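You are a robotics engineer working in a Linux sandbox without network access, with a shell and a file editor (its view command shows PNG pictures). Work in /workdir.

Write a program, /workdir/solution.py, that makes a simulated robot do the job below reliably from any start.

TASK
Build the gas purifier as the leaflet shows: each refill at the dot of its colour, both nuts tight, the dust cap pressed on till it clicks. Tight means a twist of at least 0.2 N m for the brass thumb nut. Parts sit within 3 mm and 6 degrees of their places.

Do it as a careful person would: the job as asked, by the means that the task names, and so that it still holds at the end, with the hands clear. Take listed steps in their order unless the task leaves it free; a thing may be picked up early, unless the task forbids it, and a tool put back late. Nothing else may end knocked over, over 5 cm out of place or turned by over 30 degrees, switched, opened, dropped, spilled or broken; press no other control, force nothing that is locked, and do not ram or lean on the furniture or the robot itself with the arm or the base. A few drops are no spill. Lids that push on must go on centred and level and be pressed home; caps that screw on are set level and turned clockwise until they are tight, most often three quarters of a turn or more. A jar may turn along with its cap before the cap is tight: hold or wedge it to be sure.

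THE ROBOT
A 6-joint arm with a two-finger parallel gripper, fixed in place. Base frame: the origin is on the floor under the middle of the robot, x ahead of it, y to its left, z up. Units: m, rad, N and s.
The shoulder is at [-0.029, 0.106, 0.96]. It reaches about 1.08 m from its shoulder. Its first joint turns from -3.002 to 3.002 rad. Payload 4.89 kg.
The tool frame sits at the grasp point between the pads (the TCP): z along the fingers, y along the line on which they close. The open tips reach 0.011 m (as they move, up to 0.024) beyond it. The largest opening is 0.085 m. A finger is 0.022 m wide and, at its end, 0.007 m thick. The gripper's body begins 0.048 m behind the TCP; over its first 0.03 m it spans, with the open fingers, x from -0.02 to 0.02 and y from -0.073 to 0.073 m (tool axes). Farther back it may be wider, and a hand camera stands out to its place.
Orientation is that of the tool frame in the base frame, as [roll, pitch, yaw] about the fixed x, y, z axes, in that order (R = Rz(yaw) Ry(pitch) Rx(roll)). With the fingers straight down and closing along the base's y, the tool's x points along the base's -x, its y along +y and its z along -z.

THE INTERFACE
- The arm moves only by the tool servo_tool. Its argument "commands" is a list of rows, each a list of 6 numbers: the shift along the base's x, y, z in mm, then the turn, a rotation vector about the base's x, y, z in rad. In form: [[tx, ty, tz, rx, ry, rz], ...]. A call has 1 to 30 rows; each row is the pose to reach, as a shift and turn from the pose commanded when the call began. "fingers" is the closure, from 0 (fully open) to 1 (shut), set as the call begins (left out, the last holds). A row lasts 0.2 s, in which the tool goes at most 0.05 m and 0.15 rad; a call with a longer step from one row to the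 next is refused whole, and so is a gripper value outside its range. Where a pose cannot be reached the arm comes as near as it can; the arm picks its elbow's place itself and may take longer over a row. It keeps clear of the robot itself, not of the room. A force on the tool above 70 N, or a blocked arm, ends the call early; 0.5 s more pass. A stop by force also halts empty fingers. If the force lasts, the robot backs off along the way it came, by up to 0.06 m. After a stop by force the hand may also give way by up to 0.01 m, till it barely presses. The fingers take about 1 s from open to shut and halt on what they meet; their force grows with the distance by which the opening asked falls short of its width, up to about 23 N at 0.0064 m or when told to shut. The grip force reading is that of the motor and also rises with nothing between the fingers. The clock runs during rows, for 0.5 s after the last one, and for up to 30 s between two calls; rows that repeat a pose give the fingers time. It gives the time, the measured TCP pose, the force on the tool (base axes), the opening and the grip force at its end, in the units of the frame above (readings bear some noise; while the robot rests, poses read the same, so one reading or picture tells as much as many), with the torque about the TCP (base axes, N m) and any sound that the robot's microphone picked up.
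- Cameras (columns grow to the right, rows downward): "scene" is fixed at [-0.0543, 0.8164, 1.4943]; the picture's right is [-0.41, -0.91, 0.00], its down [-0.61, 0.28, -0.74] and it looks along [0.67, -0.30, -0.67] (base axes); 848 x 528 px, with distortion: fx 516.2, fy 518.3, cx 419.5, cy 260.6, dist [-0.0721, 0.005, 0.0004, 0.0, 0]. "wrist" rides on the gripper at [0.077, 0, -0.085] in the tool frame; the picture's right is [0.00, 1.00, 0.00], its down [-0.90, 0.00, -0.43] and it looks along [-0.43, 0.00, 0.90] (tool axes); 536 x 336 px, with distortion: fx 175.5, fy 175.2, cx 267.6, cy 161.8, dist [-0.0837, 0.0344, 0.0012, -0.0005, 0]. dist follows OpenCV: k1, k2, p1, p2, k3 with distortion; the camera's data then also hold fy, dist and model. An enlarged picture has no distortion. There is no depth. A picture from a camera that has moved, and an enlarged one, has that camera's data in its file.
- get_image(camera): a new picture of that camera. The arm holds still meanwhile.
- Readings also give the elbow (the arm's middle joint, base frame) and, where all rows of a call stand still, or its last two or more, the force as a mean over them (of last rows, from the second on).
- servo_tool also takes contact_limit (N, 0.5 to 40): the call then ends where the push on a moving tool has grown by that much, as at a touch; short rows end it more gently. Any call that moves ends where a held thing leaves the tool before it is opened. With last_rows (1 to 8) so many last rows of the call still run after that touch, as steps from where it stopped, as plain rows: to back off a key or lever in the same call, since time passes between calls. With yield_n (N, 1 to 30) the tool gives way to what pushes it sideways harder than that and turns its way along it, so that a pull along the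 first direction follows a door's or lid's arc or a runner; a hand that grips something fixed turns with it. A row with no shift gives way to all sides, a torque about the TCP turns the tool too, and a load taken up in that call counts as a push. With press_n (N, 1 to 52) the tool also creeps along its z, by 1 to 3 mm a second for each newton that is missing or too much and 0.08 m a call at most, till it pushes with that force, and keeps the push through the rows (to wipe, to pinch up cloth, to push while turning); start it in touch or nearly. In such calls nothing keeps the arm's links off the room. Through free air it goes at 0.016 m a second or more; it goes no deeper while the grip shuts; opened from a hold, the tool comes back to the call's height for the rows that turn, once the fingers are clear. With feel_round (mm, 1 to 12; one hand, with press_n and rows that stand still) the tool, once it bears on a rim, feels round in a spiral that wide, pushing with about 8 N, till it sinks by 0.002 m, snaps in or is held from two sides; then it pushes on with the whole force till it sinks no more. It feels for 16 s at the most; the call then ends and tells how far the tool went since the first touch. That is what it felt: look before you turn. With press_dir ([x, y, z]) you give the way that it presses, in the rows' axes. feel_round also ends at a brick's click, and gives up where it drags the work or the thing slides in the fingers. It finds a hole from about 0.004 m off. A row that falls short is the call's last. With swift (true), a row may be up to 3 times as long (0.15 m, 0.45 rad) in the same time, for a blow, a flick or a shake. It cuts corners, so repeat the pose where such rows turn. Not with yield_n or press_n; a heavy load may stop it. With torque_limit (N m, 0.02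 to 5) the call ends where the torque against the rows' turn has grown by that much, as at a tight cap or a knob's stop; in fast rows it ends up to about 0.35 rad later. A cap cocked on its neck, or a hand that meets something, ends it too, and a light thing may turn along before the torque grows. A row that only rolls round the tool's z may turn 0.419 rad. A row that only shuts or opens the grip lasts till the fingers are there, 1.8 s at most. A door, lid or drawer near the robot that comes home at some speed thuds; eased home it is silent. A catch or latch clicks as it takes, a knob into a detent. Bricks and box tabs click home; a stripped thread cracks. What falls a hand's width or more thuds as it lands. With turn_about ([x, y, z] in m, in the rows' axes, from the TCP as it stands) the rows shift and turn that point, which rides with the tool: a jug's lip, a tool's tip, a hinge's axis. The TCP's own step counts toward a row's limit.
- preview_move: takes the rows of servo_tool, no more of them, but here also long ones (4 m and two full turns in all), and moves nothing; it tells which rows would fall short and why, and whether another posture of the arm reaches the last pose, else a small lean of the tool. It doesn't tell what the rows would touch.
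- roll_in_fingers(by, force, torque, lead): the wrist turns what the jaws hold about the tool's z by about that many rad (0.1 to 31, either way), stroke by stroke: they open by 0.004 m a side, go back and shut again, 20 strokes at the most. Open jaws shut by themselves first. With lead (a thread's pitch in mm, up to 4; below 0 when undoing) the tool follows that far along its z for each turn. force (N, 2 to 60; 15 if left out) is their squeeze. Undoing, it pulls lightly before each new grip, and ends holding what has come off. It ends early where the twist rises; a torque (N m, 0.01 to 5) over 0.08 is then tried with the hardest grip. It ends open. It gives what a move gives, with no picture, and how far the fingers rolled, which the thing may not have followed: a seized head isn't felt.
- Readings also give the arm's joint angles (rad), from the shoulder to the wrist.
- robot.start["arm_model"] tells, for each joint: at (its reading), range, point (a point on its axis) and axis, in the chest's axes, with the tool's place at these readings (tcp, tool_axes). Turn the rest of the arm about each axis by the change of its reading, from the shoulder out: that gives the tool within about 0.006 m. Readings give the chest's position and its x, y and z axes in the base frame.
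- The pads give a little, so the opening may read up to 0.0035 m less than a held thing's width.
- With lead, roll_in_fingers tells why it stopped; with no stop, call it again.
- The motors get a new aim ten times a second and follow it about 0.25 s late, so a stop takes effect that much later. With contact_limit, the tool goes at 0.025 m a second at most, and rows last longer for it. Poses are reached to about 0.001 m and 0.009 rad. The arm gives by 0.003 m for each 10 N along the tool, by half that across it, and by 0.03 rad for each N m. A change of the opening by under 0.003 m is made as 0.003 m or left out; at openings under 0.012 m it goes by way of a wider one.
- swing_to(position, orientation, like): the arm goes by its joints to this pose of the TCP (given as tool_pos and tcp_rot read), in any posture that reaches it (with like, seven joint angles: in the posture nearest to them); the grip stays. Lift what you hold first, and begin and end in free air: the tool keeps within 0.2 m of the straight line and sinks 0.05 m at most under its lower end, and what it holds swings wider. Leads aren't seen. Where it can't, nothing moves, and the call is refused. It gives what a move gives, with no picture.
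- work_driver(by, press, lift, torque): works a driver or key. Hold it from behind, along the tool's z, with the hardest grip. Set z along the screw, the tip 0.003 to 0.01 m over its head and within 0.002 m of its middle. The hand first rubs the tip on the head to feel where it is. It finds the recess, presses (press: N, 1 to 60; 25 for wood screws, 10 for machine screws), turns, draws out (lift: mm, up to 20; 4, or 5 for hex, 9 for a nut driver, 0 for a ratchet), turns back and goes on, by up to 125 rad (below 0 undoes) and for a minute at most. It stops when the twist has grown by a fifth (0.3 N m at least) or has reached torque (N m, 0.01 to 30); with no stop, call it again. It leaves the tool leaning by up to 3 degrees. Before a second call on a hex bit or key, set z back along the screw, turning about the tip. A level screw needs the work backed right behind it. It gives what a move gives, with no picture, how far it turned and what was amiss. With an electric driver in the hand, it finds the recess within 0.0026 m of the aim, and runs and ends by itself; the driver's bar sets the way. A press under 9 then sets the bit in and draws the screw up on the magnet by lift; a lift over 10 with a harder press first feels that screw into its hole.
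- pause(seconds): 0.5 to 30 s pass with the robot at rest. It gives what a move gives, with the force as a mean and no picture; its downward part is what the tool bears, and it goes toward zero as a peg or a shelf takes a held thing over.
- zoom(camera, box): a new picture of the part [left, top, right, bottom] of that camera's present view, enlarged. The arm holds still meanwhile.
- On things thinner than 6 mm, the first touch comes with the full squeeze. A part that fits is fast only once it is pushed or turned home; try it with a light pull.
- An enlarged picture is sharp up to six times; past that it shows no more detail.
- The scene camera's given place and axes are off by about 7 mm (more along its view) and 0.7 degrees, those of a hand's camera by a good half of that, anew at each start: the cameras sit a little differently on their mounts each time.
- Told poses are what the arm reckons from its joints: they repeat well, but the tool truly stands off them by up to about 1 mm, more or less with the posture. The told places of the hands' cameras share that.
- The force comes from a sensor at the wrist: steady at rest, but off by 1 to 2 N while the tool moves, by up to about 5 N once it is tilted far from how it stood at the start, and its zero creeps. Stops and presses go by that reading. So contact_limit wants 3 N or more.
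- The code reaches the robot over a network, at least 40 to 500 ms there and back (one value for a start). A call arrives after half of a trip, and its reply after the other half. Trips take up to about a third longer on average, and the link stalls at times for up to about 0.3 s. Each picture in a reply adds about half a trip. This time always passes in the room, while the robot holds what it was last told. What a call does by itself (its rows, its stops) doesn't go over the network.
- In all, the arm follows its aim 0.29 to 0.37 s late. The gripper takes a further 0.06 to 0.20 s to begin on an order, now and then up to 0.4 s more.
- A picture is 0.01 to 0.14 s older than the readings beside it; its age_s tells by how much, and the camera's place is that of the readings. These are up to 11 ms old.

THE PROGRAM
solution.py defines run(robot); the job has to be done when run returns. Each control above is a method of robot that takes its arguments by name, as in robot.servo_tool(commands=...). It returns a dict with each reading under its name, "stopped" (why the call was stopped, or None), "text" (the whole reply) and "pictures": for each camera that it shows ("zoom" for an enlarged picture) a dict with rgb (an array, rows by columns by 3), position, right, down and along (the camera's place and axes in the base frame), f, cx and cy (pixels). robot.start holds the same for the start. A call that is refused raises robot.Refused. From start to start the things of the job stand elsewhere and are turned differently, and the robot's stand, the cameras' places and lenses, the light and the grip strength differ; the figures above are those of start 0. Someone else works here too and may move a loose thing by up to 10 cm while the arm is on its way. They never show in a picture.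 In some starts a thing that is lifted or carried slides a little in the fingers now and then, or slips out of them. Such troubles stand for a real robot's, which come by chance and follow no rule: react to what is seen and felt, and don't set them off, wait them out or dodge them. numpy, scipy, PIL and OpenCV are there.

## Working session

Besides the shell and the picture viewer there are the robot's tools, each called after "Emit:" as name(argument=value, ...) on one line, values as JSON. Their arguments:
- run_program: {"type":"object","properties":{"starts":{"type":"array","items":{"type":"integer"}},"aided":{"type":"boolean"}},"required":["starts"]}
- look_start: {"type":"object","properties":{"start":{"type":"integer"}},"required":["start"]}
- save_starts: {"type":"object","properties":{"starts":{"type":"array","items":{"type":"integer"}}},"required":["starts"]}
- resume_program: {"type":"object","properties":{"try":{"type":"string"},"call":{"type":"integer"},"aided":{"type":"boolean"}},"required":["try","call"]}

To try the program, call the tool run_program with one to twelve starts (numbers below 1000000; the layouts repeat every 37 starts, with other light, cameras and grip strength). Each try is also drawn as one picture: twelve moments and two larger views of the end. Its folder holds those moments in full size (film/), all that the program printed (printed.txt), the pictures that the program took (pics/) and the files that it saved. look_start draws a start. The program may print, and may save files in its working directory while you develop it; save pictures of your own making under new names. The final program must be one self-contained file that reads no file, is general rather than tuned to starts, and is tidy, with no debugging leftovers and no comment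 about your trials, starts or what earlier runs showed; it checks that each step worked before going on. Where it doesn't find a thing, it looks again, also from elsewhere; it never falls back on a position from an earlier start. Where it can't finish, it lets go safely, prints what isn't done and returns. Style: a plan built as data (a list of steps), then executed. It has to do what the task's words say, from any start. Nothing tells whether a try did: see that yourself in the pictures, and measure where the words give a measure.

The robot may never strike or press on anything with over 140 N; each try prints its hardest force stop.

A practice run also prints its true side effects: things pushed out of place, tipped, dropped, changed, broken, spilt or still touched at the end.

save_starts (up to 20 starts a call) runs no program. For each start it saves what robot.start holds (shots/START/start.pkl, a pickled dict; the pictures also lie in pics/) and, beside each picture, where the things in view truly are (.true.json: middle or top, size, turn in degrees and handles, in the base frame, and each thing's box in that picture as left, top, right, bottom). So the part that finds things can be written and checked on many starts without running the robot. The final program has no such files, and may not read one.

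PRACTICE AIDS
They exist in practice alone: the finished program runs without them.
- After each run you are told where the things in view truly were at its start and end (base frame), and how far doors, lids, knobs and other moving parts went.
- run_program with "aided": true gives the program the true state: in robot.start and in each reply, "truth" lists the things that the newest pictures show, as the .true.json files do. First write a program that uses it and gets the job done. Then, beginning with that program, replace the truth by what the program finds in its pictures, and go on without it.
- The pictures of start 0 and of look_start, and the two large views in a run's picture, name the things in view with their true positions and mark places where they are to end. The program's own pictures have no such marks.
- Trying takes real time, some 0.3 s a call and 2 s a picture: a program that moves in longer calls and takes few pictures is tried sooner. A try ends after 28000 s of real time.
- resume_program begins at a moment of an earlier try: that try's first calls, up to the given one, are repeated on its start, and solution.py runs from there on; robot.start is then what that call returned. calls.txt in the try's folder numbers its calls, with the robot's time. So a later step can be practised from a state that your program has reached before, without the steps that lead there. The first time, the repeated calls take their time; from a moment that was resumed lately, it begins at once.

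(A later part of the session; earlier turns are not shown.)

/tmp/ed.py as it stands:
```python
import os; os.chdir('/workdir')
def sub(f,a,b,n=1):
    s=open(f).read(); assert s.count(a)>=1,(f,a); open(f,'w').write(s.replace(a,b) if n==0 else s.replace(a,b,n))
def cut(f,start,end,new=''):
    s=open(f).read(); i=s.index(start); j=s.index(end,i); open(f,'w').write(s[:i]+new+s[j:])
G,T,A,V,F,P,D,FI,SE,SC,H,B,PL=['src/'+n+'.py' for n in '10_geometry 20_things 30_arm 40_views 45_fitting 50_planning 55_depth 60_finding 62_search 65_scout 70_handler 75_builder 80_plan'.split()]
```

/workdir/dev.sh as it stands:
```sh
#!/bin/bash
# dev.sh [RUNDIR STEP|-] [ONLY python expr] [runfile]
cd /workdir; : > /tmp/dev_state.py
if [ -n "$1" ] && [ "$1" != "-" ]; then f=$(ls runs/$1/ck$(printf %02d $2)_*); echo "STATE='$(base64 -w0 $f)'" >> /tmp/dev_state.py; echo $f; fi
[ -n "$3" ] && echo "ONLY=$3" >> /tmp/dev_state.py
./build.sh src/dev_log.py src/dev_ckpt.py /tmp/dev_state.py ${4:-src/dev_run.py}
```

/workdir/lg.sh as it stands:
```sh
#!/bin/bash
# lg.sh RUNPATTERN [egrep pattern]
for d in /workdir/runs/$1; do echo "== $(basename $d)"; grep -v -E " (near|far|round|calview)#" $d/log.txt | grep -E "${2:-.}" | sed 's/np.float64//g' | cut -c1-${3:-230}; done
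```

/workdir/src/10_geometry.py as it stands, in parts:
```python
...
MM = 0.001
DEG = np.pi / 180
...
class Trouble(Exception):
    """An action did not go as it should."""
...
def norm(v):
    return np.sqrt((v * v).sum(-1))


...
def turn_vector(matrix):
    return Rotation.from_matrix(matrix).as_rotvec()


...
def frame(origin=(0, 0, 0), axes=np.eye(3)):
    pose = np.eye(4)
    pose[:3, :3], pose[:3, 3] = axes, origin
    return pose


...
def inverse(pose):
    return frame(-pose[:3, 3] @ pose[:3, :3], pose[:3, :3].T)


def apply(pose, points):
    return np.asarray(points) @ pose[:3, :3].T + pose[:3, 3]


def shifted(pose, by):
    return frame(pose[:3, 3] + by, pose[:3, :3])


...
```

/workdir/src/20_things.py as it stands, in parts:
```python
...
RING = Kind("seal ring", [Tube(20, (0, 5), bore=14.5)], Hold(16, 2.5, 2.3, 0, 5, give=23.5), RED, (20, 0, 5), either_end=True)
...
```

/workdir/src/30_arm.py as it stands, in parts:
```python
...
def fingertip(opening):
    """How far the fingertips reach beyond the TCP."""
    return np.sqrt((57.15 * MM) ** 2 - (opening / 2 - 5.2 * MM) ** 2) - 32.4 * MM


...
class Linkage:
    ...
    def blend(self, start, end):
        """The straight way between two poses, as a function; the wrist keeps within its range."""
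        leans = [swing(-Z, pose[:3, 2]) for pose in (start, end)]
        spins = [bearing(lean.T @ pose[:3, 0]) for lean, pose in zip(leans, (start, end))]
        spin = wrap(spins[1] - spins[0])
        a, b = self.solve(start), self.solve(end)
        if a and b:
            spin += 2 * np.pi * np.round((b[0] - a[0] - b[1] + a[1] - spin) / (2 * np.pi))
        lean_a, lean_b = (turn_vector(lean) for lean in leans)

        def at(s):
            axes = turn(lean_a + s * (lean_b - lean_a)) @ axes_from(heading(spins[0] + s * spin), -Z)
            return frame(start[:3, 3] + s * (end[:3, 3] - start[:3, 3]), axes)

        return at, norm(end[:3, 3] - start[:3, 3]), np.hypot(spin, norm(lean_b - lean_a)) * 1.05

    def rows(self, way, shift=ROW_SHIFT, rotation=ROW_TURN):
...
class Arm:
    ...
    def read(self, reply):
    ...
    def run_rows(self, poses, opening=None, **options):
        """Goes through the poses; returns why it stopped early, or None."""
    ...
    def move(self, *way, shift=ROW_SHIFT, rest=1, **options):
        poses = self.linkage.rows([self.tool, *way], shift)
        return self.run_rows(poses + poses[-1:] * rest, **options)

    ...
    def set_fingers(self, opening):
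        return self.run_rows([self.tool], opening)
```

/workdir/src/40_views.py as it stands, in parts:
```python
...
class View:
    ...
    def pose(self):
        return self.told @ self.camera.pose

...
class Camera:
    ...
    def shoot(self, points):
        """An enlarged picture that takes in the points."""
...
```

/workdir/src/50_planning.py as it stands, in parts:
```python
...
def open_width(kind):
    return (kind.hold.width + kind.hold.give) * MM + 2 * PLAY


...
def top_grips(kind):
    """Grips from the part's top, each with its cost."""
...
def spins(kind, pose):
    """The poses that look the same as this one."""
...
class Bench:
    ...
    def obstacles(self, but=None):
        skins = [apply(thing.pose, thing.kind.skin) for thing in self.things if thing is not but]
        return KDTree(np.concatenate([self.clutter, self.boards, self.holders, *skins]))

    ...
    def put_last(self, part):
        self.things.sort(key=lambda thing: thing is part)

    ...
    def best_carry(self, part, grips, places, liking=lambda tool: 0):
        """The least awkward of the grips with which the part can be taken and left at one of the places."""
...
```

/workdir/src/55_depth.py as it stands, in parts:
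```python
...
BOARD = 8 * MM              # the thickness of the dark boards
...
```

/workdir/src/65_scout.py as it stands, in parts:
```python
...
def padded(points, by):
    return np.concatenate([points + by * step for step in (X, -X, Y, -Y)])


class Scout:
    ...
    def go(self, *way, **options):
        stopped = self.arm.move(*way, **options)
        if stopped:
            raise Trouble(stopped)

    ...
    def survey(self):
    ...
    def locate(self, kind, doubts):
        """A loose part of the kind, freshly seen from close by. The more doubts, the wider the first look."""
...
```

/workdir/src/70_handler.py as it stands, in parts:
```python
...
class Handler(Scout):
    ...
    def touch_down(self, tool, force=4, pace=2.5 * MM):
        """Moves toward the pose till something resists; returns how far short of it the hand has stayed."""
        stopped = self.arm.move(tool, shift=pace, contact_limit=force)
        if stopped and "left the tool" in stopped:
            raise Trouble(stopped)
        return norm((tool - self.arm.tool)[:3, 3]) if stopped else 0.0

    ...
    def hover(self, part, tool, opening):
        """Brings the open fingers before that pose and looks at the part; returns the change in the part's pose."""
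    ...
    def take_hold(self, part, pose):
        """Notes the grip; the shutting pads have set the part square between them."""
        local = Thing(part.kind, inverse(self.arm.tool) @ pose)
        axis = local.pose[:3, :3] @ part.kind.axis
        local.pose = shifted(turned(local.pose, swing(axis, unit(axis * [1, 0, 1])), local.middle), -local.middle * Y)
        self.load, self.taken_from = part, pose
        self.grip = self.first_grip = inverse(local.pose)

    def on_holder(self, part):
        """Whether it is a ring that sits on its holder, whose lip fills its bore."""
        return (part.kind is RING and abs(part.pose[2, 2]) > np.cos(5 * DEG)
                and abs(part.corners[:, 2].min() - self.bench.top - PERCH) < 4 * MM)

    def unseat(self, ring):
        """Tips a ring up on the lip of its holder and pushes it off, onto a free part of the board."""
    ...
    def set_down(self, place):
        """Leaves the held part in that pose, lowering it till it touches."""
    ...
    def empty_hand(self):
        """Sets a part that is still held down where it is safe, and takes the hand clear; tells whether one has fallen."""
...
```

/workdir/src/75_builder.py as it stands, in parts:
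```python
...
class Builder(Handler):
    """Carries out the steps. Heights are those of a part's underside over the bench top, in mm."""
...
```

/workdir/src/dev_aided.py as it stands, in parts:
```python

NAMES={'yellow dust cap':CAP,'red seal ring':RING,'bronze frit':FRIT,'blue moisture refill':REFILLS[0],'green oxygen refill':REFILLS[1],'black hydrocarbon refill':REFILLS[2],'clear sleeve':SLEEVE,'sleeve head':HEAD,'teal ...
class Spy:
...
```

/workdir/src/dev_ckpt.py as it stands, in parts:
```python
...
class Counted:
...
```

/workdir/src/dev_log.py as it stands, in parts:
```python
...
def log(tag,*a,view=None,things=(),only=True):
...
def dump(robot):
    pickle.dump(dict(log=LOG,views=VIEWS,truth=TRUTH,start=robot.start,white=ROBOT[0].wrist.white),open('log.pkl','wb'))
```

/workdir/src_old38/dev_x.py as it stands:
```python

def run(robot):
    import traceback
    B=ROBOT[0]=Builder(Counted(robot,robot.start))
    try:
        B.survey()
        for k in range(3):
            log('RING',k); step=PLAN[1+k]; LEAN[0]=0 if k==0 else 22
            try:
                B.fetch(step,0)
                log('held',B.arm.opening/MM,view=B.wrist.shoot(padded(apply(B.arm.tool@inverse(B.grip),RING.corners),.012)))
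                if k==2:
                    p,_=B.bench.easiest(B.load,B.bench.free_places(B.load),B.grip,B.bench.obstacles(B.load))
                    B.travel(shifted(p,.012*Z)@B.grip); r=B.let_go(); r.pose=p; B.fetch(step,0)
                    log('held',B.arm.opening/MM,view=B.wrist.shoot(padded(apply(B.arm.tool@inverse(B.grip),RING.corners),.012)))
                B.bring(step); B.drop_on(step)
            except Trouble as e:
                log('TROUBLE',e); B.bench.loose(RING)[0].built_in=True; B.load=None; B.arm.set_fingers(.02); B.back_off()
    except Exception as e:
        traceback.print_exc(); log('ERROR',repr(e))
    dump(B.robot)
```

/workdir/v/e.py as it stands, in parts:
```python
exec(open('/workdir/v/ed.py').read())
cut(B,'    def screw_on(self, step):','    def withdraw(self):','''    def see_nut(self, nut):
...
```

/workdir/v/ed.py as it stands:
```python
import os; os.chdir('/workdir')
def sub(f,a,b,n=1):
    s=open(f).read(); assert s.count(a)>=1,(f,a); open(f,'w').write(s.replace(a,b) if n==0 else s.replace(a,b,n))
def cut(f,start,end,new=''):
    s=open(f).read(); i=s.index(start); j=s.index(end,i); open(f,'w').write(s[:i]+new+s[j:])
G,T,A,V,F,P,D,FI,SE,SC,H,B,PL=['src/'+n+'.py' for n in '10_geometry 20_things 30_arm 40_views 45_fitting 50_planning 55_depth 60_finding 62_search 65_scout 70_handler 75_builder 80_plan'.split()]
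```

```bash
cd /workdir && ./lg.sh '044_start11' '.' 170 | grep -v -E " (miss|base|lined)" | awk '($1<110 && /refill|sleeve \[/) || ($1>535 && $1<720)' | head -60; cat runs/044_start11/printed.txt | head; cat src/dev_x.py | head -50
```

```text
  68.8 spot blue refill [((1.69), array([397., 804., 786.]), 0)]
  68.8 spot green refill [((1.71), array([268., 878., 794.]), 0)]
  68.8 spot black refill [((1.49), array([350., 878., 761.]), 90)]
  68.8 spot sleeve [((1.37), array([905., 373., 768.]), 90), ((1.32), array([799., 457., 805.]), 0), ((1.32), array([620., 596., 802.]), 0)]
 535.8 spot frit [((1.67), array([193., 777., 769.]), 0)]
 535.8 seek#88 frit ((0.95), 0.77, True) [-0.50 0.69 0.87] 13.72 0.00
 535.8 carry ((1.1132022042224146), 5, -40)
 539.4 hover#90 0.87 0.92 [-0.78 0.06 0.14]
 543.3 down 0.00
 545.0 grip 24.40 28.20 [-0.40 0.50 0.70]
 550.7 load#92 0.65 [0.65 0.62 0.50 0.47 0.34 0.34] [0.26 0.42 -0.01] [0.01 -0.05 -0.00] 23.90
 556.0 load#93 0.81 [0.81 0.52 0.38 0.32 0.17 0.08] [-0.13 0.76 -0.00] [0.00 -0.03 -0.00] 23.90
 562.8 lower [-0.61 0.52 -0.07] [-1.00 0.60 0.60] [-0.07 -0.15 0.01]
 570.7 top -1.47 [-0.90 0.30 0.90]
 572.1 STEP 7 blue refill at its dot call 311
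 580.5 spot blue refill [((1.66), array([396., 804., 787.]), 0)]
 580.5 seek#96 blue refill ((0.98), 0.71, True) [-1.38 0.43 0.67] 0.46 0.00
 580.5 carry ((0.8564779558549307), -5, -40)
 584.9 hover#98 0.72 0.88 [0.55 0.39 0.02]
 590.0 down 0.00
 591.6 grip 23.90 28.00 [-0.70 0.80 0.10]
 597.1 load#100 0.85 [0.85 0.73 0.43 0.39 0.50 0.45] [0.18 0.95 0.53] [0.19 -0.18 -0.01] 23.90
 602.5 load#101 0.87 [0.87 0.68 0.44 0.46 0.59 0.56] [0.24 0.99 0.38] [0.13 -0.10 -0.01] 23.90
 608.8 lower [0.06 0.19 -0.53] [0.00 1.10 0.40] [-0.13 -0.02 0.01]
 616.8 top -2.17 [-0.50 1.10 1.10]
 618.2 STEP 8 green refill at its dot call 337
 626.0 spot green refill [((1.62), array([267., 878., 795.]), 0)]
 626.0 seek#104 green refill ((0.99), 0.66, True) [-0.88 -0.01 1.35] 8.24 0.00
 626.0 carry ((5.846913750094324), -15, -90)
 630.2 hover#106 0.77 0.90 [-0.20 0.57 -0.09]
 634.8 down 0.00
 636.4 grip 23.50 28.10 [-0.10 1.00 0.50]
 640.6 heard heard: thud
 640.6 TROUBLE stopped in row 7: the held thing left the tool; the commanded pose is now the measured one
 684.7 spot clamp bar [((1.85), array([598., 258., 773.]), 3)]
 684.7 spot thumb nut [((1.87), array([689., 267., 766.]), 0), ((1.72), array([441., 345., 758.]), 0)]
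 684.7 spot green refill [((1.75), array([252., 871., 769.]), 90)]
 684.7 spot black refill [((1.33), array([350., 878., 761.]), 87)]
 684.7 spot sleeve head [((1.69), array([630., 396., 774.]), 0), ((1.64), array([683., 343., 774.]), 0), ((1.63), array([732., 320., 774.]), 0)]
 684.7 spot sleeve [((1.37), array([904., 373., 768.]), 90), ((1.32), array([799., 457., 804.]), 0), ((1.29), array([620., 596., 802.]), 0)]
 716.0 spot green refill [((1.66), array([252., 871., 770.]), 90)]
 716.0 seek#122 green refill ((0.99), 0.67, True) [-0.27 0.69 0.34] 6.95 90.00
 716.0 carry None
 716.0 stage ((6.210549286203211), 62, [30, 62], (1.0), array([344., 455., 751.]))
green refill at its dot: stopped in row 7: the held thing left the tool; the commanded pose is now the measured one
black refill at its dot: row 5 steps farther than a row can; nothing moved
Traceback (most recent call last):
  File "solution.py", line 1706, in carry_out
    self.fetch(step, doubts)
    ~~~~~~~~~~^^^^^^^^^^^^^^
  File "solution.py", line 1747, in fetch
    self.set_down(carry.left)
    ~~~~~~~~~~~~~^^^^^^^^^^^^
  File "solution.py", line 1647, in set_down

def snap(B,tag,part):
    pts=padded(part.corners,25*MM)
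    log(tag,B.arm.opening/MM,B.arm.force,B.arm.torque,view=B.wrist.shoot(pts),things=[part])
    log(tag+'S',view=B.scene.shoot(padded(part.corners,60*MM)),things=[])
def let_go(self):
    part, self.load = self.load, None
    part.pose = self.arm.tool @ inverse(self.grip)
    watch='refill' in part.kind.name
    if watch: snap(self,'seated',part)
    self.arm.set_fingers(open_width(part.kind))
    if watch: snap(self,'opened',part)
    self.back_off()
    if watch: snap(self,'backed',part)
    self.bench.put_first(part)
    return part
Handler.let_go=let_go
ATTEMPTS=1

def run(robot):
    import traceback
    first=0
    if STATE: B,first=restore(robot,STATE)
    else: B=Builder(Counted(robot,robot.start))
    ROBOT[0]=B
    try:
        if not STATE: B.survey()
        for k,step in enumerate(PLAN):
            if k<first or (ONLY and k not in ONLY): continue
            log('STEP',k,step.title,'call',CALLS[0]); checkpoint(B,k)
            B.carry_out(step)
        checkpoint(B,k+1); log('DONE'); print('all done')
    except Exception as e:
        traceback.print_exc(); log('ERROR',repr(e))
    try: B.withdraw()
    except Exception as e: log('ERROR',repr(e))
    dump(B.robot)
```

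```bash
cd /workdir && python3 - <<'E'
exec(open('/workdir/v/ed.py').read())
sub(A,'''        return at, norm(end[:3, 3] - start[:3, 3]), np.hypot(spin, norm(lean_b - lean_a)) * 1.05
''','''        stages = [at(s)[:3, :3] for s in np.linspace(0, 1, 7)]
        fastest = max(norm(turn_vector(b @ a.T)) for a, b in zip(stages, stages[1:]))
        return at, norm(end[:3, 3] - start[:3, 3]), 6.1 * fastest
''')
E
cat > src/dev_x.py <<'E'

LAST=[None]
def truth_rings(B,pts):
    v=B.wrist.shoot(pts); return v,[np.array(t['middle']) for t in LAST[0] if t['name']=='red seal ring' and 'middle' in t]
class Spy(Counted):
    def __getattr__(s,n):
        f=Counted.__getattr__(s,n)
        def g(**k):
            r=f(**k)
            if n=='zoom': LAST[0]=r.get('truth')
            return r
        return g
def run(robot):
    import traceback
    B=Builder(Spy(robot,robot.start)); ROBOT[0]=B; rng=np.random.default_rng(1)
    try:
        B.survey(); bench=B.bench; arm=B.arm
        print(LAST[0][:2])
        ring=None; k=0
        while arm.reply['t']<520:
            try:
                if ring is None:
                    ring=B.locate(RING,0)
                    if B.on_holder(ring): B.unseat(ring); ring=B.locate(RING,0)
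                    if not ring.upright: bench.put_last(ring); ring=None; continue
                ob=bench.obstacles(ring); st=KDTree(ob.data[ob.data[:,2]>bench.top+BOARD,:2])
                c=[p for p in bench.boards[::3] if norm(p-ring.middle)<0.25 and np.sum(norm(bench.boards-p)<40*MM)>185]
                spot=max(c,key=lambda p:st.query(p[:2])[0]); place=frame(np.r_[spot[:2],bench.top+7.5*MM])
                pref=rng.uniform(0,6.28)
                carry=bench.best_carry(ring,top_grips(RING),spins(RING,place))
                if not carry: bench.put_last(ring); ring=None; log('nocarry'); continue
                var='ABCD'[k%4]; k+=1; tilt=np.arccos(abs(ring.pose[2,2]))/DEG
                taken=B.hover(ring,carry.taken@carry.grip,open_width(RING))@carry.taken; tool=taken@carry.grip
                short=B.touch_down(shifted(tool,-8*MM*Z),3,2.5*MM); z0=(arm.tool-tool)[2,3]/MM; f0=arm.force[2]
                if var=='D': arm.run_rows([arm.tool]*7,0,press_n=2,press_dir=[0,0,-1])
                else:
                    arm.move(shifted(arm.tool,dict(A=0.5,B=1.5,C=2.5)[var]*MM*Z)); z1=(arm.tool-tool)[2,3]/MM
                    arm.set_fingers(0)
                z2=(arm.tool-tool)[2,3]/MM; op=arm.opening/MM; f=arm.force
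                if op<14:
                    log('RES',var,'FAIL',tilt,z0,f0,z2,op,f,view=B.wrist.shoot(padded(ring.corners,0.03))); raise Trouble('miss')
                B.take_hold(ring,taken); B.go(shifted(arm.tool,20*MM*Z),shift=8*MM)
                v,rs=truth_rings(B,padded(apply(arm.tool@inverse(B.grip),RING.corners),0.01)); tip=apply(arm.tool,fingertip(arm.opening)*Z)
                r=min(rs,key=lambda r:norm(r-tip)) if rs else tip*0
                log('RES',var,'ok',tilt,z0,f0,z2,op,f,'ring-tip',(r-tip)@arm.tool[:3,:3]/MM,view=v)
                B.set_down(carry.left)
                v,rs=truth_rings(B,padded(ring.corners,0.03)); r=min(rs,key=lambda r:norm(r-ring.middle))
                log('placed',(r-ring.middle)/MM)
                if norm((r-ring.middle)[:2])>15*MM or r[2]>0.7625: ring=None
                else: ring.pose=frame(np.r_[r[:2],bench.top+7.5*MM])
            except Trouble as e:
                log('TROUBLE',e); B.empty_hand(); ring=None
    except Exception as e:
        traceback.print_exc(); log('ERROR',repr(e))
    dump(B.robot)
E
python3 -c "
import json,glob
J=json.load(open(glob.glob('/workdir/shots/6/**/*scene.true.json',recursive=True)[0])); print(str(J)[:600])"; cat src/dev_aided.py | head -20; ./dev.sh - - "" src/dev_x.py
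```

```text
{'time_s': 0.0, 'things': [{'name': 'purifier base', 'centre': [0.551, 0.553, 0.838], 'size': [0.265, 0.086, 0.175], 'yaw': -11.0, 'tilt': 0, 'foot_top_z': [0.75, 0.925], 'box': [422, 198, 465, 340]}, {'name': 'red seal ring', 'centre': [0.226, 0.75, 0.768], 'size': [0.04, 0.04, 0.005], 'yaw': -46.0, 'tilt': 0, 'foot_top_z': [0.766, 0.771], 'box': [353, 429, 375, 453]}, {'name': 'bronze frit', 'centre': [0.276, 0.799, 0.768], 'size': [0.025, 0.024, 0.009], 'yaw': -46.0, 'tilt': 0, 'foot_top_z': [0.764, 0.773], 'box': [329, 410, 343, 425]}, {'name': 'blue moisture refill', 'centre': [0.419, 0.7

NAMES={'yellow dust cap':CAP,'red seal ring':RING,'bronze frit':FRIT,'blue moisture refill':REFILLS[0],'green oxygen refill':REFILLS[1],'black hydrocarbon refill':REFILLS[2],'clear sleeve':SLEEVE,'sleeve head':HEAD,'teal clamp bar':BAR,'brass thumb nut':NUT}
class Spy:
    def __init__(s,r): s.r=r; s.start=r.start; s.Refused=r.Refused; s.note(r.start)
    def note(s,rep):
        for t in rep.get('truth') or []:
            L=TRUTH.setdefault(t['name'],[])
            if all(norm(np.array(t['centre'])-o['centre'])>.01 for o in L): L.append(t)
    def __getattr__(s,k):
        def call(**a):
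            rep=getattr(s.r,k)(**a)
            if s.open: s.note(rep)
            return rep
        return call
    open=True
def aided_survey(B):
    arm,W=B.arm,B.wrist; T=TRUTH
    b=T['purifier base'][0]; B0=frame(np.r_[b['centre'][:2],.75],turn(b['yaw']*DEG*Z))@frame([.008,-.031,0])
    B.bench=Bench(arm.linkage,.75); B.base=base=Thing(BASE,B0); B.bench.things.append(base)
    R=[np.array(t['centre']) for t in T['red seal ring']]; M=frame(np.r_[R[1][:2],.75],axes_from(R[2]-R[0],Z))
```

```bash
cd /workdir && sed -i "s/np.array(t\['middle'\]) for t in LAST\[0\] if t\['name'\]=='red seal ring' and 'middle' in t/np.array(t['centre']) for t in LAST[0] or [] if t['name']=='red seal ring'/; s/        print(LAST\[0\]\[:2\])/        print(str(LAST[0])[:200])/; s/r=min(rs,key=lambda r:norm(r-ring.middle))$/r=min(rs+[np.ones(3)],key=lambda r:norm(r-ring.middle))/" src/dev_x.py && ./dev.sh - - "" src/dev_x.py && grep -n "centre'\]" solution.py | cut -c1-200
```

```text
2051:    v=B.wrist.shoot(pts); return v,[np.array(t['centre']) for t in LAST[0] or [] if t['name']=='red seal ring']
```

Emit:
run_program(starts=[6,15,7,16], aided=true)

```text
start 6: the program ran to its end; ended at 536 s after 381 calls; force stops 0; side effects: none; picture: runs/045_start6/film.png
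truly, at the start (base frame, m): purifier base middle [0.551, 0.553, 0.838], turned -11.0 degrees; red seal ring middle [0.226, 0.75, 0.768], turned -46.0 degrees; bronze frit middle [0.276, 0.799, 0.768], turned -46.0 degrees; blue moisture refill middle [0.419, 0.793, 0.794], turned 79.0 degrees; clear sleeve middle [0.94, 0.319, 0.801], turned -37.0 degrees; sleeve head middle [0.7, 0.396, 0.772], turned -45.0 degrees; red seal ring middle [0.279, 0.696, 0.768], turned -46.0 degrees; bronze frit middle [0.329, 0.745, 0.768], turned -46.0 degrees; green oxygen refill middle [0.33, 0.874, 0.794], turned -8.0 degrees; clear sleeve middle [0.809, 0.532, 0.767], turned -40.0 degrees; sleeve head middle [0.765, 0.388, 0.772], turned -38.0 degrees; red seal ring middle [0.331, 0.642, 0.768], turned -46.0 degrees; bronze frit middle [0.381, 0.691, 0.768], turned -46.0 degrees; black hydrocarbon refill middle [0.415, 0.851, 0.794], turned -139.0 degrees; clear sleeve middle [0.875, 0.44, 0.801], turned 160.0 degrees; sleeve head middle [0.806, 0.29, 0.772], turned -45.0 degrees
truly, at the end (base frame, m): purifier base middle [0.551, 0.553, 0.838], turned -11.0 degrees; red seal ring middle [0.227, 0.75, 0.768], turned -46.0 degrees; bronze frit middle [0.277, 0.799, 0.768], turned -46.0 degrees; blue moisture refill middle [0.42, 0.793, 0.794], turned 80.0 degrees; clear sleeve middle [0.94, 0.319, 0.801], turned -37.0 degrees; red seal ring middle [0.279, 0.696, 0.768], turned -46.0 degrees; bronze frit middle [0.329, 0.745, 0.768], turned -46.0 degrees; green oxygen refill middle [0.331, 0.874, 0.794], turned -8.0 degrees; clear sleeve middle [0.809, 0.532, 0.767], turned -40.0 degrees; red seal ring middle [0.437, 0.727, 0.76], turned -8.0 degrees; bronze frit middle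 [0.382, 0.692, 0.768], turned -46.0 degrees; black hydrocarbon refill middle [0.415, 0.852, 0.794], turned -139.0 degrees; clear sleeve middle [0.875, 0.44, 0.801], turned 160.0 degrees; teal clamp bar middle [0.699, 0.157, 0.756], turned 133.0 degrees; brass thumb nut middle [0.536, 0.297, 0.757], turned -65.0 degrees; filling parts board middle [0.34, 0.756, 0.76], turned -46.0 degrees
[{'name': 'purifier base', 'centre': [0.551, 0.553, 0.838], 'size': [0.265, 0.086, 0.175], 'yaw': -11.0, 'tilt': 0, 'foot_top_z': [0.75, 0.925]}, {'name': 'red seal ring', 'centre': [0.226, 0.75, 0.76

start 15: the program ran to its end; ended at 534 s after 322 calls; force stops 0; side effects: none; picture: runs/045_start15/film.png
truly, at the start (base frame, m): purifier base middle [0.543, 0.381, 0.838], turned 13.0 degrees; red seal ring middle [0.223, 0.599, 0.768], turned -44.0 degrees; bronze frit middle [0.271, 0.649, 0.768], turned -44.0 degrees; blue moisture refill middle [0.442, 0.61, 0.794], turned -44.0 degrees; clear sleeve middle [0.902, 0.32, 0.767], turned -58.0 degrees; sleeve head middle [0.667, 0.268, 0.772], turned 86.0 degrees; red seal ring middle [0.277, 0.547, 0.768], turned -44.0 degrees; bronze frit middle [0.325, 0.597, 0.768], turned -44.0 degrees; green oxygen refill middle [0.322, 0.728, 0.794], turned -77.0 degrees; clear sleeve middle [0.924, 0.268, 0.767], turned 142.0 degrees; sleeve head middle [0.753, 0.202, 0.772], turned -45.0 degrees; red seal ring middle [0.331, 0.495, 0.768], turned -44.0 degrees; bronze frit middle [0.379, 0.545, 0.768], turned -44.0 degrees; black hydrocarbon refill middle [0.425, 0.673, 0.794], turned 161.0 degrees; clear sleeve middle [0.811, 0.391, 0.801], turned -152.0 degrees; sleeve head middle [0.806, 0.148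, 0.772], turned -45.0 degrees
truly, at the end (base frame, m): purifier base middle [0.543, 0.381, 0.838], turned 13.0 degrees; red seal ring middle [0.223, 0.599, 0.768], turned -44.0 degrees; bronze frit middle [0.271, 0.649, 0.768], turned -44.0 degrees; blue moisture refill middle [0.442, 0.61, 0.794], turned -44.0 degrees; clear sleeve middle [0.902, 0.32, 0.767], turned -58.0 degrees; red seal ring middle [0.277, 0.547, 0.768], turned -44.0 degrees; bronze frit middle [0.325, 0.597, 0.768], turned -44.0 degrees; green oxygen refill middle [0.322, 0.728, 0.794], turned -77.0 degrees; clear sleeve middle [0.924, 0.268, 0.767], turned 142.0 degrees; sleeve head middle [0.753, 0.202, 0.772], turned -45.0 degrees; red seal ring middle [0.335, 0.658, 0.76], turned -45.0 degrees; bronze frit middle [0.379, 0.545, 0.768], turned -44.0 degrees; black hydrocarbon refill middle [0.425, 0.673, 0.794], turned 161.0 degrees; clear sleeve middle [0.811, 0.391, 0.801], turned -152.0 degrees; sleeve head middle [0.806, 0.148, 0.772], turned -45.0 degrees; teal clamp bar middle [0.668, 0.117, 0.772], turned -45.0 degrees
[{'name': 'purifier base', 'centre': [0.543, 0.381, 0.838], 'size': [0.265, 0.086, 0.175], 'yaw': 13.0, 'tilt': 0, 'foot_top_z': [0.75, 0.925]}, {'name': 'red seal ring', 'centre': [0.223, 0.599, 0.76

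start 7: the program ran to its end; ended at 522 s after 321 calls; force stops 0; side effects: none; picture: runs/045_start7/film.png
truly, at the start (base frame, m): purifier base middle [0.534, 0.521, 0.838], turned -86.0 degrees; red seal ring middle [0.224, 0.73, 0.768], turned -42.0 degrees; bronze frit middle [0.271, 0.782, 0.768], turned -42.0 degrees; blue moisture refill middle [0.435, 0.827, 0.794], turned -4.0 degrees; clear sleeve middle [0.938, 0.247, 0.801], turned -9.0 degrees; sleeve head middle [0.747, 0.412, 0.772], turned -154.0 degrees; red seal ring middle [0.28, 0.68, 0.768], turned -42.0 degrees; bronze frit middle [0.327, 0.732, 0.768], turned -42.0 degrees; green oxygen refill middle [0.371, 0.84, 0.794], turned 47.0 degrees; clear sleeve middle [0.862, 0.463, 0.801], turned 7.0 degrees; sleeve head middle [0.726, 0.356, 0.772], turned 40.0 degrees; red seal ring middle [0.336, 0.63, 0.768], turned -42.0 degrees; bronze frit middle [0.383, 0.682, 0.768], turned -42.0 degrees; black hydrocarbon refill middle [0.387, 0.799, 0.794], turned -42.0 degrees; clear sleeve middle [0.947, 0.375, 0.801], turned 21.0 degrees; sleeve head middle [0.836, 0.32, 0.772], turned 170.0 degrees
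truly, at the end (base frame, m): purifier base middle [0.534, 0.521, 0.838], turned -86.0 degrees; red seal ring middle [0.279, 0.738, 0.768], turned -33.0 degrees; bronze frit middle [0.322, 0.794, 0.768], turned -47.0 degrees; blue moisture refill middle [0.378, 0.682, 0.77], turned -29.0 degrees; clear sleeve middle [0.938, 0.247, 0.801], turned -9.0 degrees; red seal ring middle [0.34, 0.694, 0.768], turned -37.0 degrees; bronze frit middle [0.382, 0.749, 0.768], turned 26.0 degrees; green oxygen refill middle [0.393, 0.847, 0.77], turned -102.0 degrees; clear sleeve middle [0.862, 0.463, 0.801], turned 7.0 degrees; red seal ring middle [0.449, 0.733, 0.76], turned 125.0 degrees; bronze frit middle [0.442, 0.704, 0.768], turned -28.0 degrees; black hydrocarbon refill middle [0.332, 0.758, 0.77], turned -80.0 degrees; clear sleeve middle [0.947, 0.375, 0.801], turned 21.0 degrees; filling parts board middle [0.391, 0.762, 0.76], turned -37.0 degrees; leaflet middle [0.56, 0.934, 0.883], turned -42.0 degrees; vial cap middle [0.745, 0.675, 0.782], turned -45.0 degrees
[{'name': 'purifier base', 'centre': [0.534, 0.521, 0.838], 'size': [0.265, 0.086, 0.175], 'yaw': -86.0, 'tilt': 0, 'foot_top_z': [0.75, 0.925]}, {'name': 'red seal ring', 'centre': [0.224, 0.73, 0.76

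start 16: the program ran to its end; ended at 533 s after 368 calls; force stops 0; side effects: none; picture: runs/045_start16/film.png
truly, at the start (base frame, m): purifier base middle [0.62, 0.51, 0.838], turned -106.0 degrees; red seal ring middle [0.316, 0.683, 0.768], turned -41.0 degrees; bronze frit middle [0.362, 0.736, 0.768], turned -41.0 degrees; blue moisture refill middle [0.529, 0.769, 0.794], turned 103.0 degrees; clear sleeve middle [0.838, 0.566, 0.801], turned -153.0 degrees; sleeve head middle [0.781, 0.377, 0.772], turned 167.0 degrees; red seal ring middle [0.373, 0.634, 0.768], turned -41.0 degrees; bronze frit middle [0.419, 0.687, 0.768], turned -41.0 degrees; green oxygen refill middle [0.427, 0.837, 0.794], turned 167.0 degrees; clear sleeve middle [0.91, 0.492, 0.801], turned -99.0 degrees; sleeve head middle [0.854, 0.297, 0.772], turned -41.0 degrees; red seal ring middle [0.43, 0.585, 0.768], turned -41.0 degrees; bronze frit middle [0.475, 0.638, 0.768], turned -41.0 degrees; black hydrocarbon refill middle [0.468, 0.804, 0.794], turned -39.0 degrees; clear sleeve middle [0.994, 0.411, 0.801], turned 41.0 degrees; sleeve head middle [0.911, 0.248, 0.772], turned -41.0 degrees
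truly, at the end (base frame, m): purifier base middle [0.62, 0.51, 0.838], turned -106.0 degrees; red seal ring middle [0.316, 0.683, 0.768], turned -41.0 degrees; bronze frit middle [0.362, 0.736, 0.768], turned -41.0 degrees; blue moisture refill middle [0.529, 0.769, 0.794], turned 103.0 degrees; clear sleeve middle [0.838, 0.566, 0.801], turned -153.0 degrees; sleeve head middle [0.781, 0.377, 0.772], turned 167.0 degrees; red seal ring middle [0.373, 0.634, 0.768], turned -41.0 degrees; bronze frit middle [0.419, 0.687, 0.768], turned -41.0 degrees; green oxygen refill middle [0.427, 0.837, 0.794], turned 167.0 degrees; clear sleeve middle [0.91, 0.492, 0.801], turned -99.0 degrees; sleeve head middle [0.854, 0.297, 0.772], turned -41.0 degrees; red seal ring middle [0.524, 0.688, 0.766], turned 11.0 degrees; bronze frit middle [0.475, 0.638, 0.768], turned -41.0 degrees; black hydrocarbon refill middle [0.468, 0.804, 0.794], turned -39.0 degrees; sleeve head middle [0.911, 0.248, 0.772], turned -41.0 degrees; teal clamp bar middle [0.776, 0.205, 0.772], turned -41.0 degrees
[{'name': 'purifier base', 'centre': [0.62, 0.51, 0.838], 'size': [0.265, 0.086, 0.175], 'yaw': -106.0, 'tilt': 0, 'foot_top_z': [0.75, 0.925]}, {'name': 'red seal ring', 'centre': [0.316, 0.683, 0.76
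```

```bash
cd /workdir; ./lg.sh '045_*' 'RES|TROUBLE|ERROR|nocarry|heard' 150
```

```text
== 045_start15
 130.7 RES#29 A ok 0.00 -3.80 -0.10 -0.60 18.80 [-1.50 1.30 8.00] ring-tip [-0.29 -0.11 -3.59]
 156.1 RES#32 B ok 0.00 -4.19 0.00 -0.79 18.50 [-0.60 0.10 4.10] ring-tip [-0.24 -0.34 -4.61]
 178.3 RES#35 C ok 0.00 -4.01 0.50 -0.11 17.90 [-0.90 0.50 2.10] ring-tip [-0.55 0.30 -3.02]
 200.0 RES#38 D ok 0.00 -4.14 -0.10 -1.04 17.90 [0.20 0.30 2.10] ring-tip [-0.21 -0.60 -3.83]
 221.7 RES#41 A ok 0.00 -3.77 0.90 -0.87 17.90 [-0.80 0.80 5.70] ring-tip [-0.35 0.11 -4.12]
 244.2 RES#44 B ok 0.00 -3.99 -0.10 -0.99 17.90 [-0.40 0.30 2.70] ring-tip [-0.51 -0.16 -4.43]
 265.8 RES#47 C ok 0.00 -3.91 0.30 -1.11 17.90 [0.30 -0.20 2.10] ring-tip [-0.43 -0.64 -2.73]
 287.7 RES#50 D ok 0.00 -3.94 -0.10 -1.04 17.90 [-0.80 1.20 2.60] ring-tip [-0.09 -0.27 -4.23]
 301.6 TROUBLE the seal ring is not where it was seen
 324.3 RES#57 B ok 0.00 -3.64 0.90 -0.74 17.90 [-0.40 0.90 4.30] ring-tip [0.61 -0.53 -4.53]
 347.7 RES#60 C ok 0.00 -3.95 0.20 -0.65 17.90 [-0.50 0.90 2.20] ring-tip [0.23 -0.78 -3.23]
 369.8 RES#63 D ok 0.00 -3.89 0.20 -0.89 17.90 [2.20 -0.40 2.00] ring-tip [-0.19 -0.15 -3.53]
 392.1 RES#66 A ok 0.00 -4.00 -0.20 -0.60 17.90 [-1.10 -0.60 6.50] ring-tip [-0.52 -0.80 -3.12]
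 413.9 RES#69 B ok 0.00 -4.00 -0.20 -0.40 17.90 [-1.70 -0.60 4.60] ring-tip [-0.98 -0.58 -4.13]
 436.6 RES#72 C ok 0.00 -4.15 -0.10 -1.05 17.90 [-0.30 0.60 2.30] ring-tip [-1.05 -0.28 -4.12]
 458.4 RES#75 D ok 0.00 -4.01 0.10 -1.01 17.90 [-0.40 0.20 2.30] ring-tip [-0.45 -0.63 -4.53]
 479.9 RES#78 A ok 0.00 -4.22 0.20 -0.82 17.90 [-0.90 -0.60 6.70] ring-tip [-0.85 -0.68 -3.70]
 501.5 RES#81 B ok 0.00 -4.20 0.00 -1.00 18.50 [-0.70 -0.60 3.60] ring-tip [0.21 -0.13 -4.01]
 523.5 RES#84 C ok 0.00 -4.03 -0.10 -0.63 17.90 [0.00 -0.20 2.90] ring-tip [-0.65 0.21 -4.03]
== 045_start16
 122.0 RES#29 A ok 11.68 -3.23 0.90 -0.33 18.70 [-1.00 -2.00 7.80] ring-tip [-0.64 0.45 -5.90]
 152.8 RES#35 B ok 18.49 -3.60 1.30 -0.20 18.70 [0.40 0.30 4.60] ring-tip [1.62 0.51 -8.30]
 179.2 RES#41 C ok 19.24 -3.52 0.60 -0.32 18.50 [1.50 -1.00 2.40] ring-tip [1.74 0.45 -8.32]
 206.3 RES#47 D ok 15.97 -3.87 0.10 -1.07 18.70 [0.10 0.40 0.70] ring-tip [1.31 0.46 -7.60]
 233.9 RES#53 A ok 17.06 -3.55 1.30 -0.55 19.20 [1.20 -0.60 5.20] ring-tip [1.30 0.81 -8.28]
 264.7 RES#59 B ok 16.70 -3.36 0.70 -0.36 19.20 [0.50 0.70 5.00] ring-tip [1.44 0.05 -7.89]
 291.1 RES#65 C ok 17.61 -3.21 1.10 0.09 19.20 [1.80 -0.60 1.80] ring-tip [1.01 0.73 -7.87]
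 317.8 RES#71 D ok 17.44 -3.00 0.60 -0.10 19.20 [0.20 -2.30 2.50] ring-tip [2.58 0.67 -7.68]
 337.9 RES#74 A ok 0.00 -3.84 0.90 -0.04 19.20 [-1.10 -0.70 7.90] ring-tip [1.00 -0.07 -1.88]
 363.4 RES#80 B ok 17.10 -3.72 1.70 -0.62 19.20 [-1.00 1.10 4.50] ring-tip [2.16 0.11 -8.38]
 389.8 RES#86 C ok 16.65 -3.11 1.50 -0.41 19.20 [-0.20 0.70 2.20] ring-tip [1.88 0.88 -8.18]
 416.8 RES#92 D ok 16.91 -3.44 0.60 -0.24 19.20 [0.50 1.50 3.10] ring-tip [1.66 0.47 -7.79]
 442.9 RES#98 A ok 16.89 -3.37 0.70 -0.47 19.20 [0.70 0.70 4.70] ring-tip [1.99 0.42 -8.08]
 469.4 RES#104 B ok 18.38 -3.29 1.00 0.01 19.20 [0.90 3.40 4.20] ring-tip [1.51 0.72 -7.58]
 496.8 RES#110 C ok 16.92 -3.34 1.00 -0.14 19.20 [-0.40 2.90 3.10] ring-tip [1.77 -0.32 -7.68]
 523.7 RES#116 D ok 17.86 -3.66 0.40 -0.46 19.20 [1.30 1.30 2.30] ring-tip [1.90 0.51 -7.48]
== 045_start6
 116.6 RES#29 A ok 11.97 -3.46 0.40 -0.26 18.90 [-1.40 -0.50 5.30] ring-tip [-0.20 -0.25 -3.69]
 137.4 RES#32 B ok 0.00 -3.71 0.60 -0.51 18.50 [-0.50 -0.80 4.00] ring-tip [0.53 0.61 -2.51]
 155.9 RES#35 C ok 0.00 -3.63 0.00 -0.33 18.50 [0.00 -0.30 3.10] ring-tip [1.44 0.78 -2.80]
 174.4 RES#38 D ok 0.00 -3.69 0.60 -0.39 18.50 [0.50 -0.50 2.10] ring-tip [1.14 0.51 -2.61]
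 192.5 RES#41 A ok 0.00 -3.59 0.70 -0.39 18.50 [0.20 -0.20 4.80] ring-tip [1.27 0.60 -1.91]
 210.8 RES#44 B ok 0.00 -3.57 0.60 -0.47 18.50 [-0.90 -0.40 3.50] ring-tip [1.39 0.91 -2.41]
 229.1 RES#47 C ok 0.00 -3.37 0.40 0.43 18.50 [0.00 -1.10 3.10] ring-tip [1.28 0.45 -1.41]
 247.7 RES#50 D ok 0.00 -3.36 1.50 -0.36 18.50 [0.40 0.10 0.30] ring-tip [1.21 0.02 -2.21]
 266.5 RES#53 A ok 0.00 -3.46 0.30 -0.46 18.50 [-0.80 -1.40 6.90] ring-tip [0.24 0.34 -2.31]
 285.5 RES#56 B ok 0.00 -3.71 0.80 -0.51 18.50 [0.50 -0.90 3.60] ring-tip [0.85 0.64 -2.41]
 303.7 RES#59 C ok 0.00 -3.57 0.80 0.13 18.50 [-0.50 -0.50 2.90] ring-tip [1.21 0.75 -1.41]
 321.9 RES#62 D ok 0.00 -3.45 0.90 -0.45 18.50 [0.00 0.00 2.30] ring-tip [1.36 0.77 -2.81]
 340.4 RES#65 A ok 0.00 -3.51 0.40 -0.51 18.50 [-0.30 -1.10 5.60] ring-tip [0.86 0.21 -2.31]
 358.8 RES#68 B ok 0.00 -3.67 0.50 -0.17 18.50 [-0.90 -0.60 4.70] ring-tip [1.52 0.72 -1.60]
 377.2 RES#71 C ok 0.00 -3.82 0.50 0.78 18.50 [-0.40 -0.70 3.40] ring-tip [1.74 0.71 -1.20]
 395.4 RES#74 D ok 0.00 -3.38 0.50 -0.48 18.50 [-0.70 -0.60 2.90] ring-tip [0.41 1.00 -2.31]
 413.5 RES#77 A ok 0.00 -3.37 0.90 -0.27 18.50 [-0.60 -0.70 6.20] ring-tip [1.22 1.01 -2.61]
 431.7 RES#80 B ok 0.00 -3.59 1.10 -0.69 18.50 [-0.70 -0.80 3.90] ring-tip [1.51 1.33 -2.51]
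 450.0 RES#83 C ok 0.00 -3.94 0.80 -0.44 18.50 [0.00 -0.70 1.90] ring-tip [1.30 0.65 -1.91]
 468.3 RES#86 D ok 0.00 -3.85 1.20 -0.45 18.50 [-0.30 -0.50 0.60] ring-tip [1.14 0.92 -2.20]
 486.8 RES#89 A ok 0.00 -3.49 0.70 -0.19 18.50 [-0.30 -1.50 6.50] ring-tip [1.25 0.73 -1.61]
 505.5 RES#92 B ok 0.00 -3.54 0.40 -0.24 18.50 [-0.60 -0.50 4.70] ring-tip [2.36 0.84 -2.42]
 525.2 RES#95 C ok 0.00 -3.79 0.30 0.11 19.10 [-0.30 -0.20 3.10] ring-tip [0.64 0.38 -1.78]
== 045_start7
 129.2 RES#29 A ok 11.76 -3.52 0.20 -0.22 19.20 [-1.10 -1.50 7.30] ring-tip [0.23 0.18 -7.10]
 160.3 RES#35 B ok 18.05 -4.01 0.50 -0.91 19.20 [-0.90 -1.00 4.20] ring-tip [2.35 -0.37 -8.99]
 186.8 RES#38 C ok 0.00 -4.15 0.30 -0.25 23.90 [-5.30 2.20 2.70] ring-tip [2.85 -1.98 -2.34]
 191.6 heard heard: thud
 191.6 TROUBLE the seal ring has slipped out
 212.0 RES#43 D ok 0.00 -4.15 0.70 -0.95 18.30 [0.10 -0.10 2.30] ring-tip [1.38 -0.36 -3.11]
 233.2 RES#46 A ok 0.00 -3.96 1.00 -1.06 18.30 [0.50 -2.40 5.00] ring-tip [1.02 -0.02 -3.61]
 254.7 RES#49 B ok 0.00 -4.18 0.30 -0.98 18.30 [1.20 -0.10 4.20] ring-tip [1.58 -0.50 -2.72]
 276.3 RES#52 C ok 0.00 -4.08 0.20 -0.18 18.30 [0.00 -0.90 2.90] ring-tip [1.37 -0.20 -2.41]
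 298.1 RES#55 D ok 0.00 -4.26 0.80 -1.06 18.30 [0.10 -0.30 0.30] ring-tip [1.54 -0.08 -3.32]
 319.5 RES#58 A ok 0.00 -3.89 0.60 -0.89 18.30 [-0.70 -0.70 5.00] ring-tip [1.46 -0.56 -2.61]
 340.8 RES#61 B ok 0.00 -3.88 0.50 -1.08 18.30 [-1.20 0.10 3.90] ring-tip [1.25 -0.50 -3.21]
 362.2 RES#64 C ok 0.00 -4.16 0.40 -0.86 18.30 [-0.40 -0.10 2.40] ring-tip [1.68 -0.52 -3.12]
 384.0 RES#67 D ok 0.00 -4.29 0.40 -0.69 18.80 [0.50 -0.60 2.40] ring-tip [1.60 -0.35 -2.79]
 405.8 RES#70 A ok 0.00 -4.33 0.50 -1.13 18.30 [-0.80 -1.00 6.40] ring-tip [1.41 -0.30 -3.32]
 426.9 RES#73 B ok 0.00 -4.21 0.30 -0.71 18.30 [-0.90 -0.70 3.70] ring-tip [1.54 -0.63 -2.60]
 447.6 RES#76 C ok 0.00 -4.21 1.10 -0.31 18.30 [0.70 -0.30 2.80] ring-tip [2.39 0.07 -2.62]
 469.0 RES#79 D ok 0.00 -4.27 0.70 -1.07 18.30 [0.10 -0.20 2.50] ring-tip [1.46 -0.03 -2.92]
 490.1 RES#82 A ok 0.00 -4.25 0.60 -0.85 18.30 [-0.70 -1.60 6.30] ring-tip [2.46 -0.07 -2.72]
 511.2 RES#85 B ok 0.00 -3.92 0.40 -0.92 18.30 [-0.80 0.80 3.70] ring-tip [1.04 0.02 -3.02]
```

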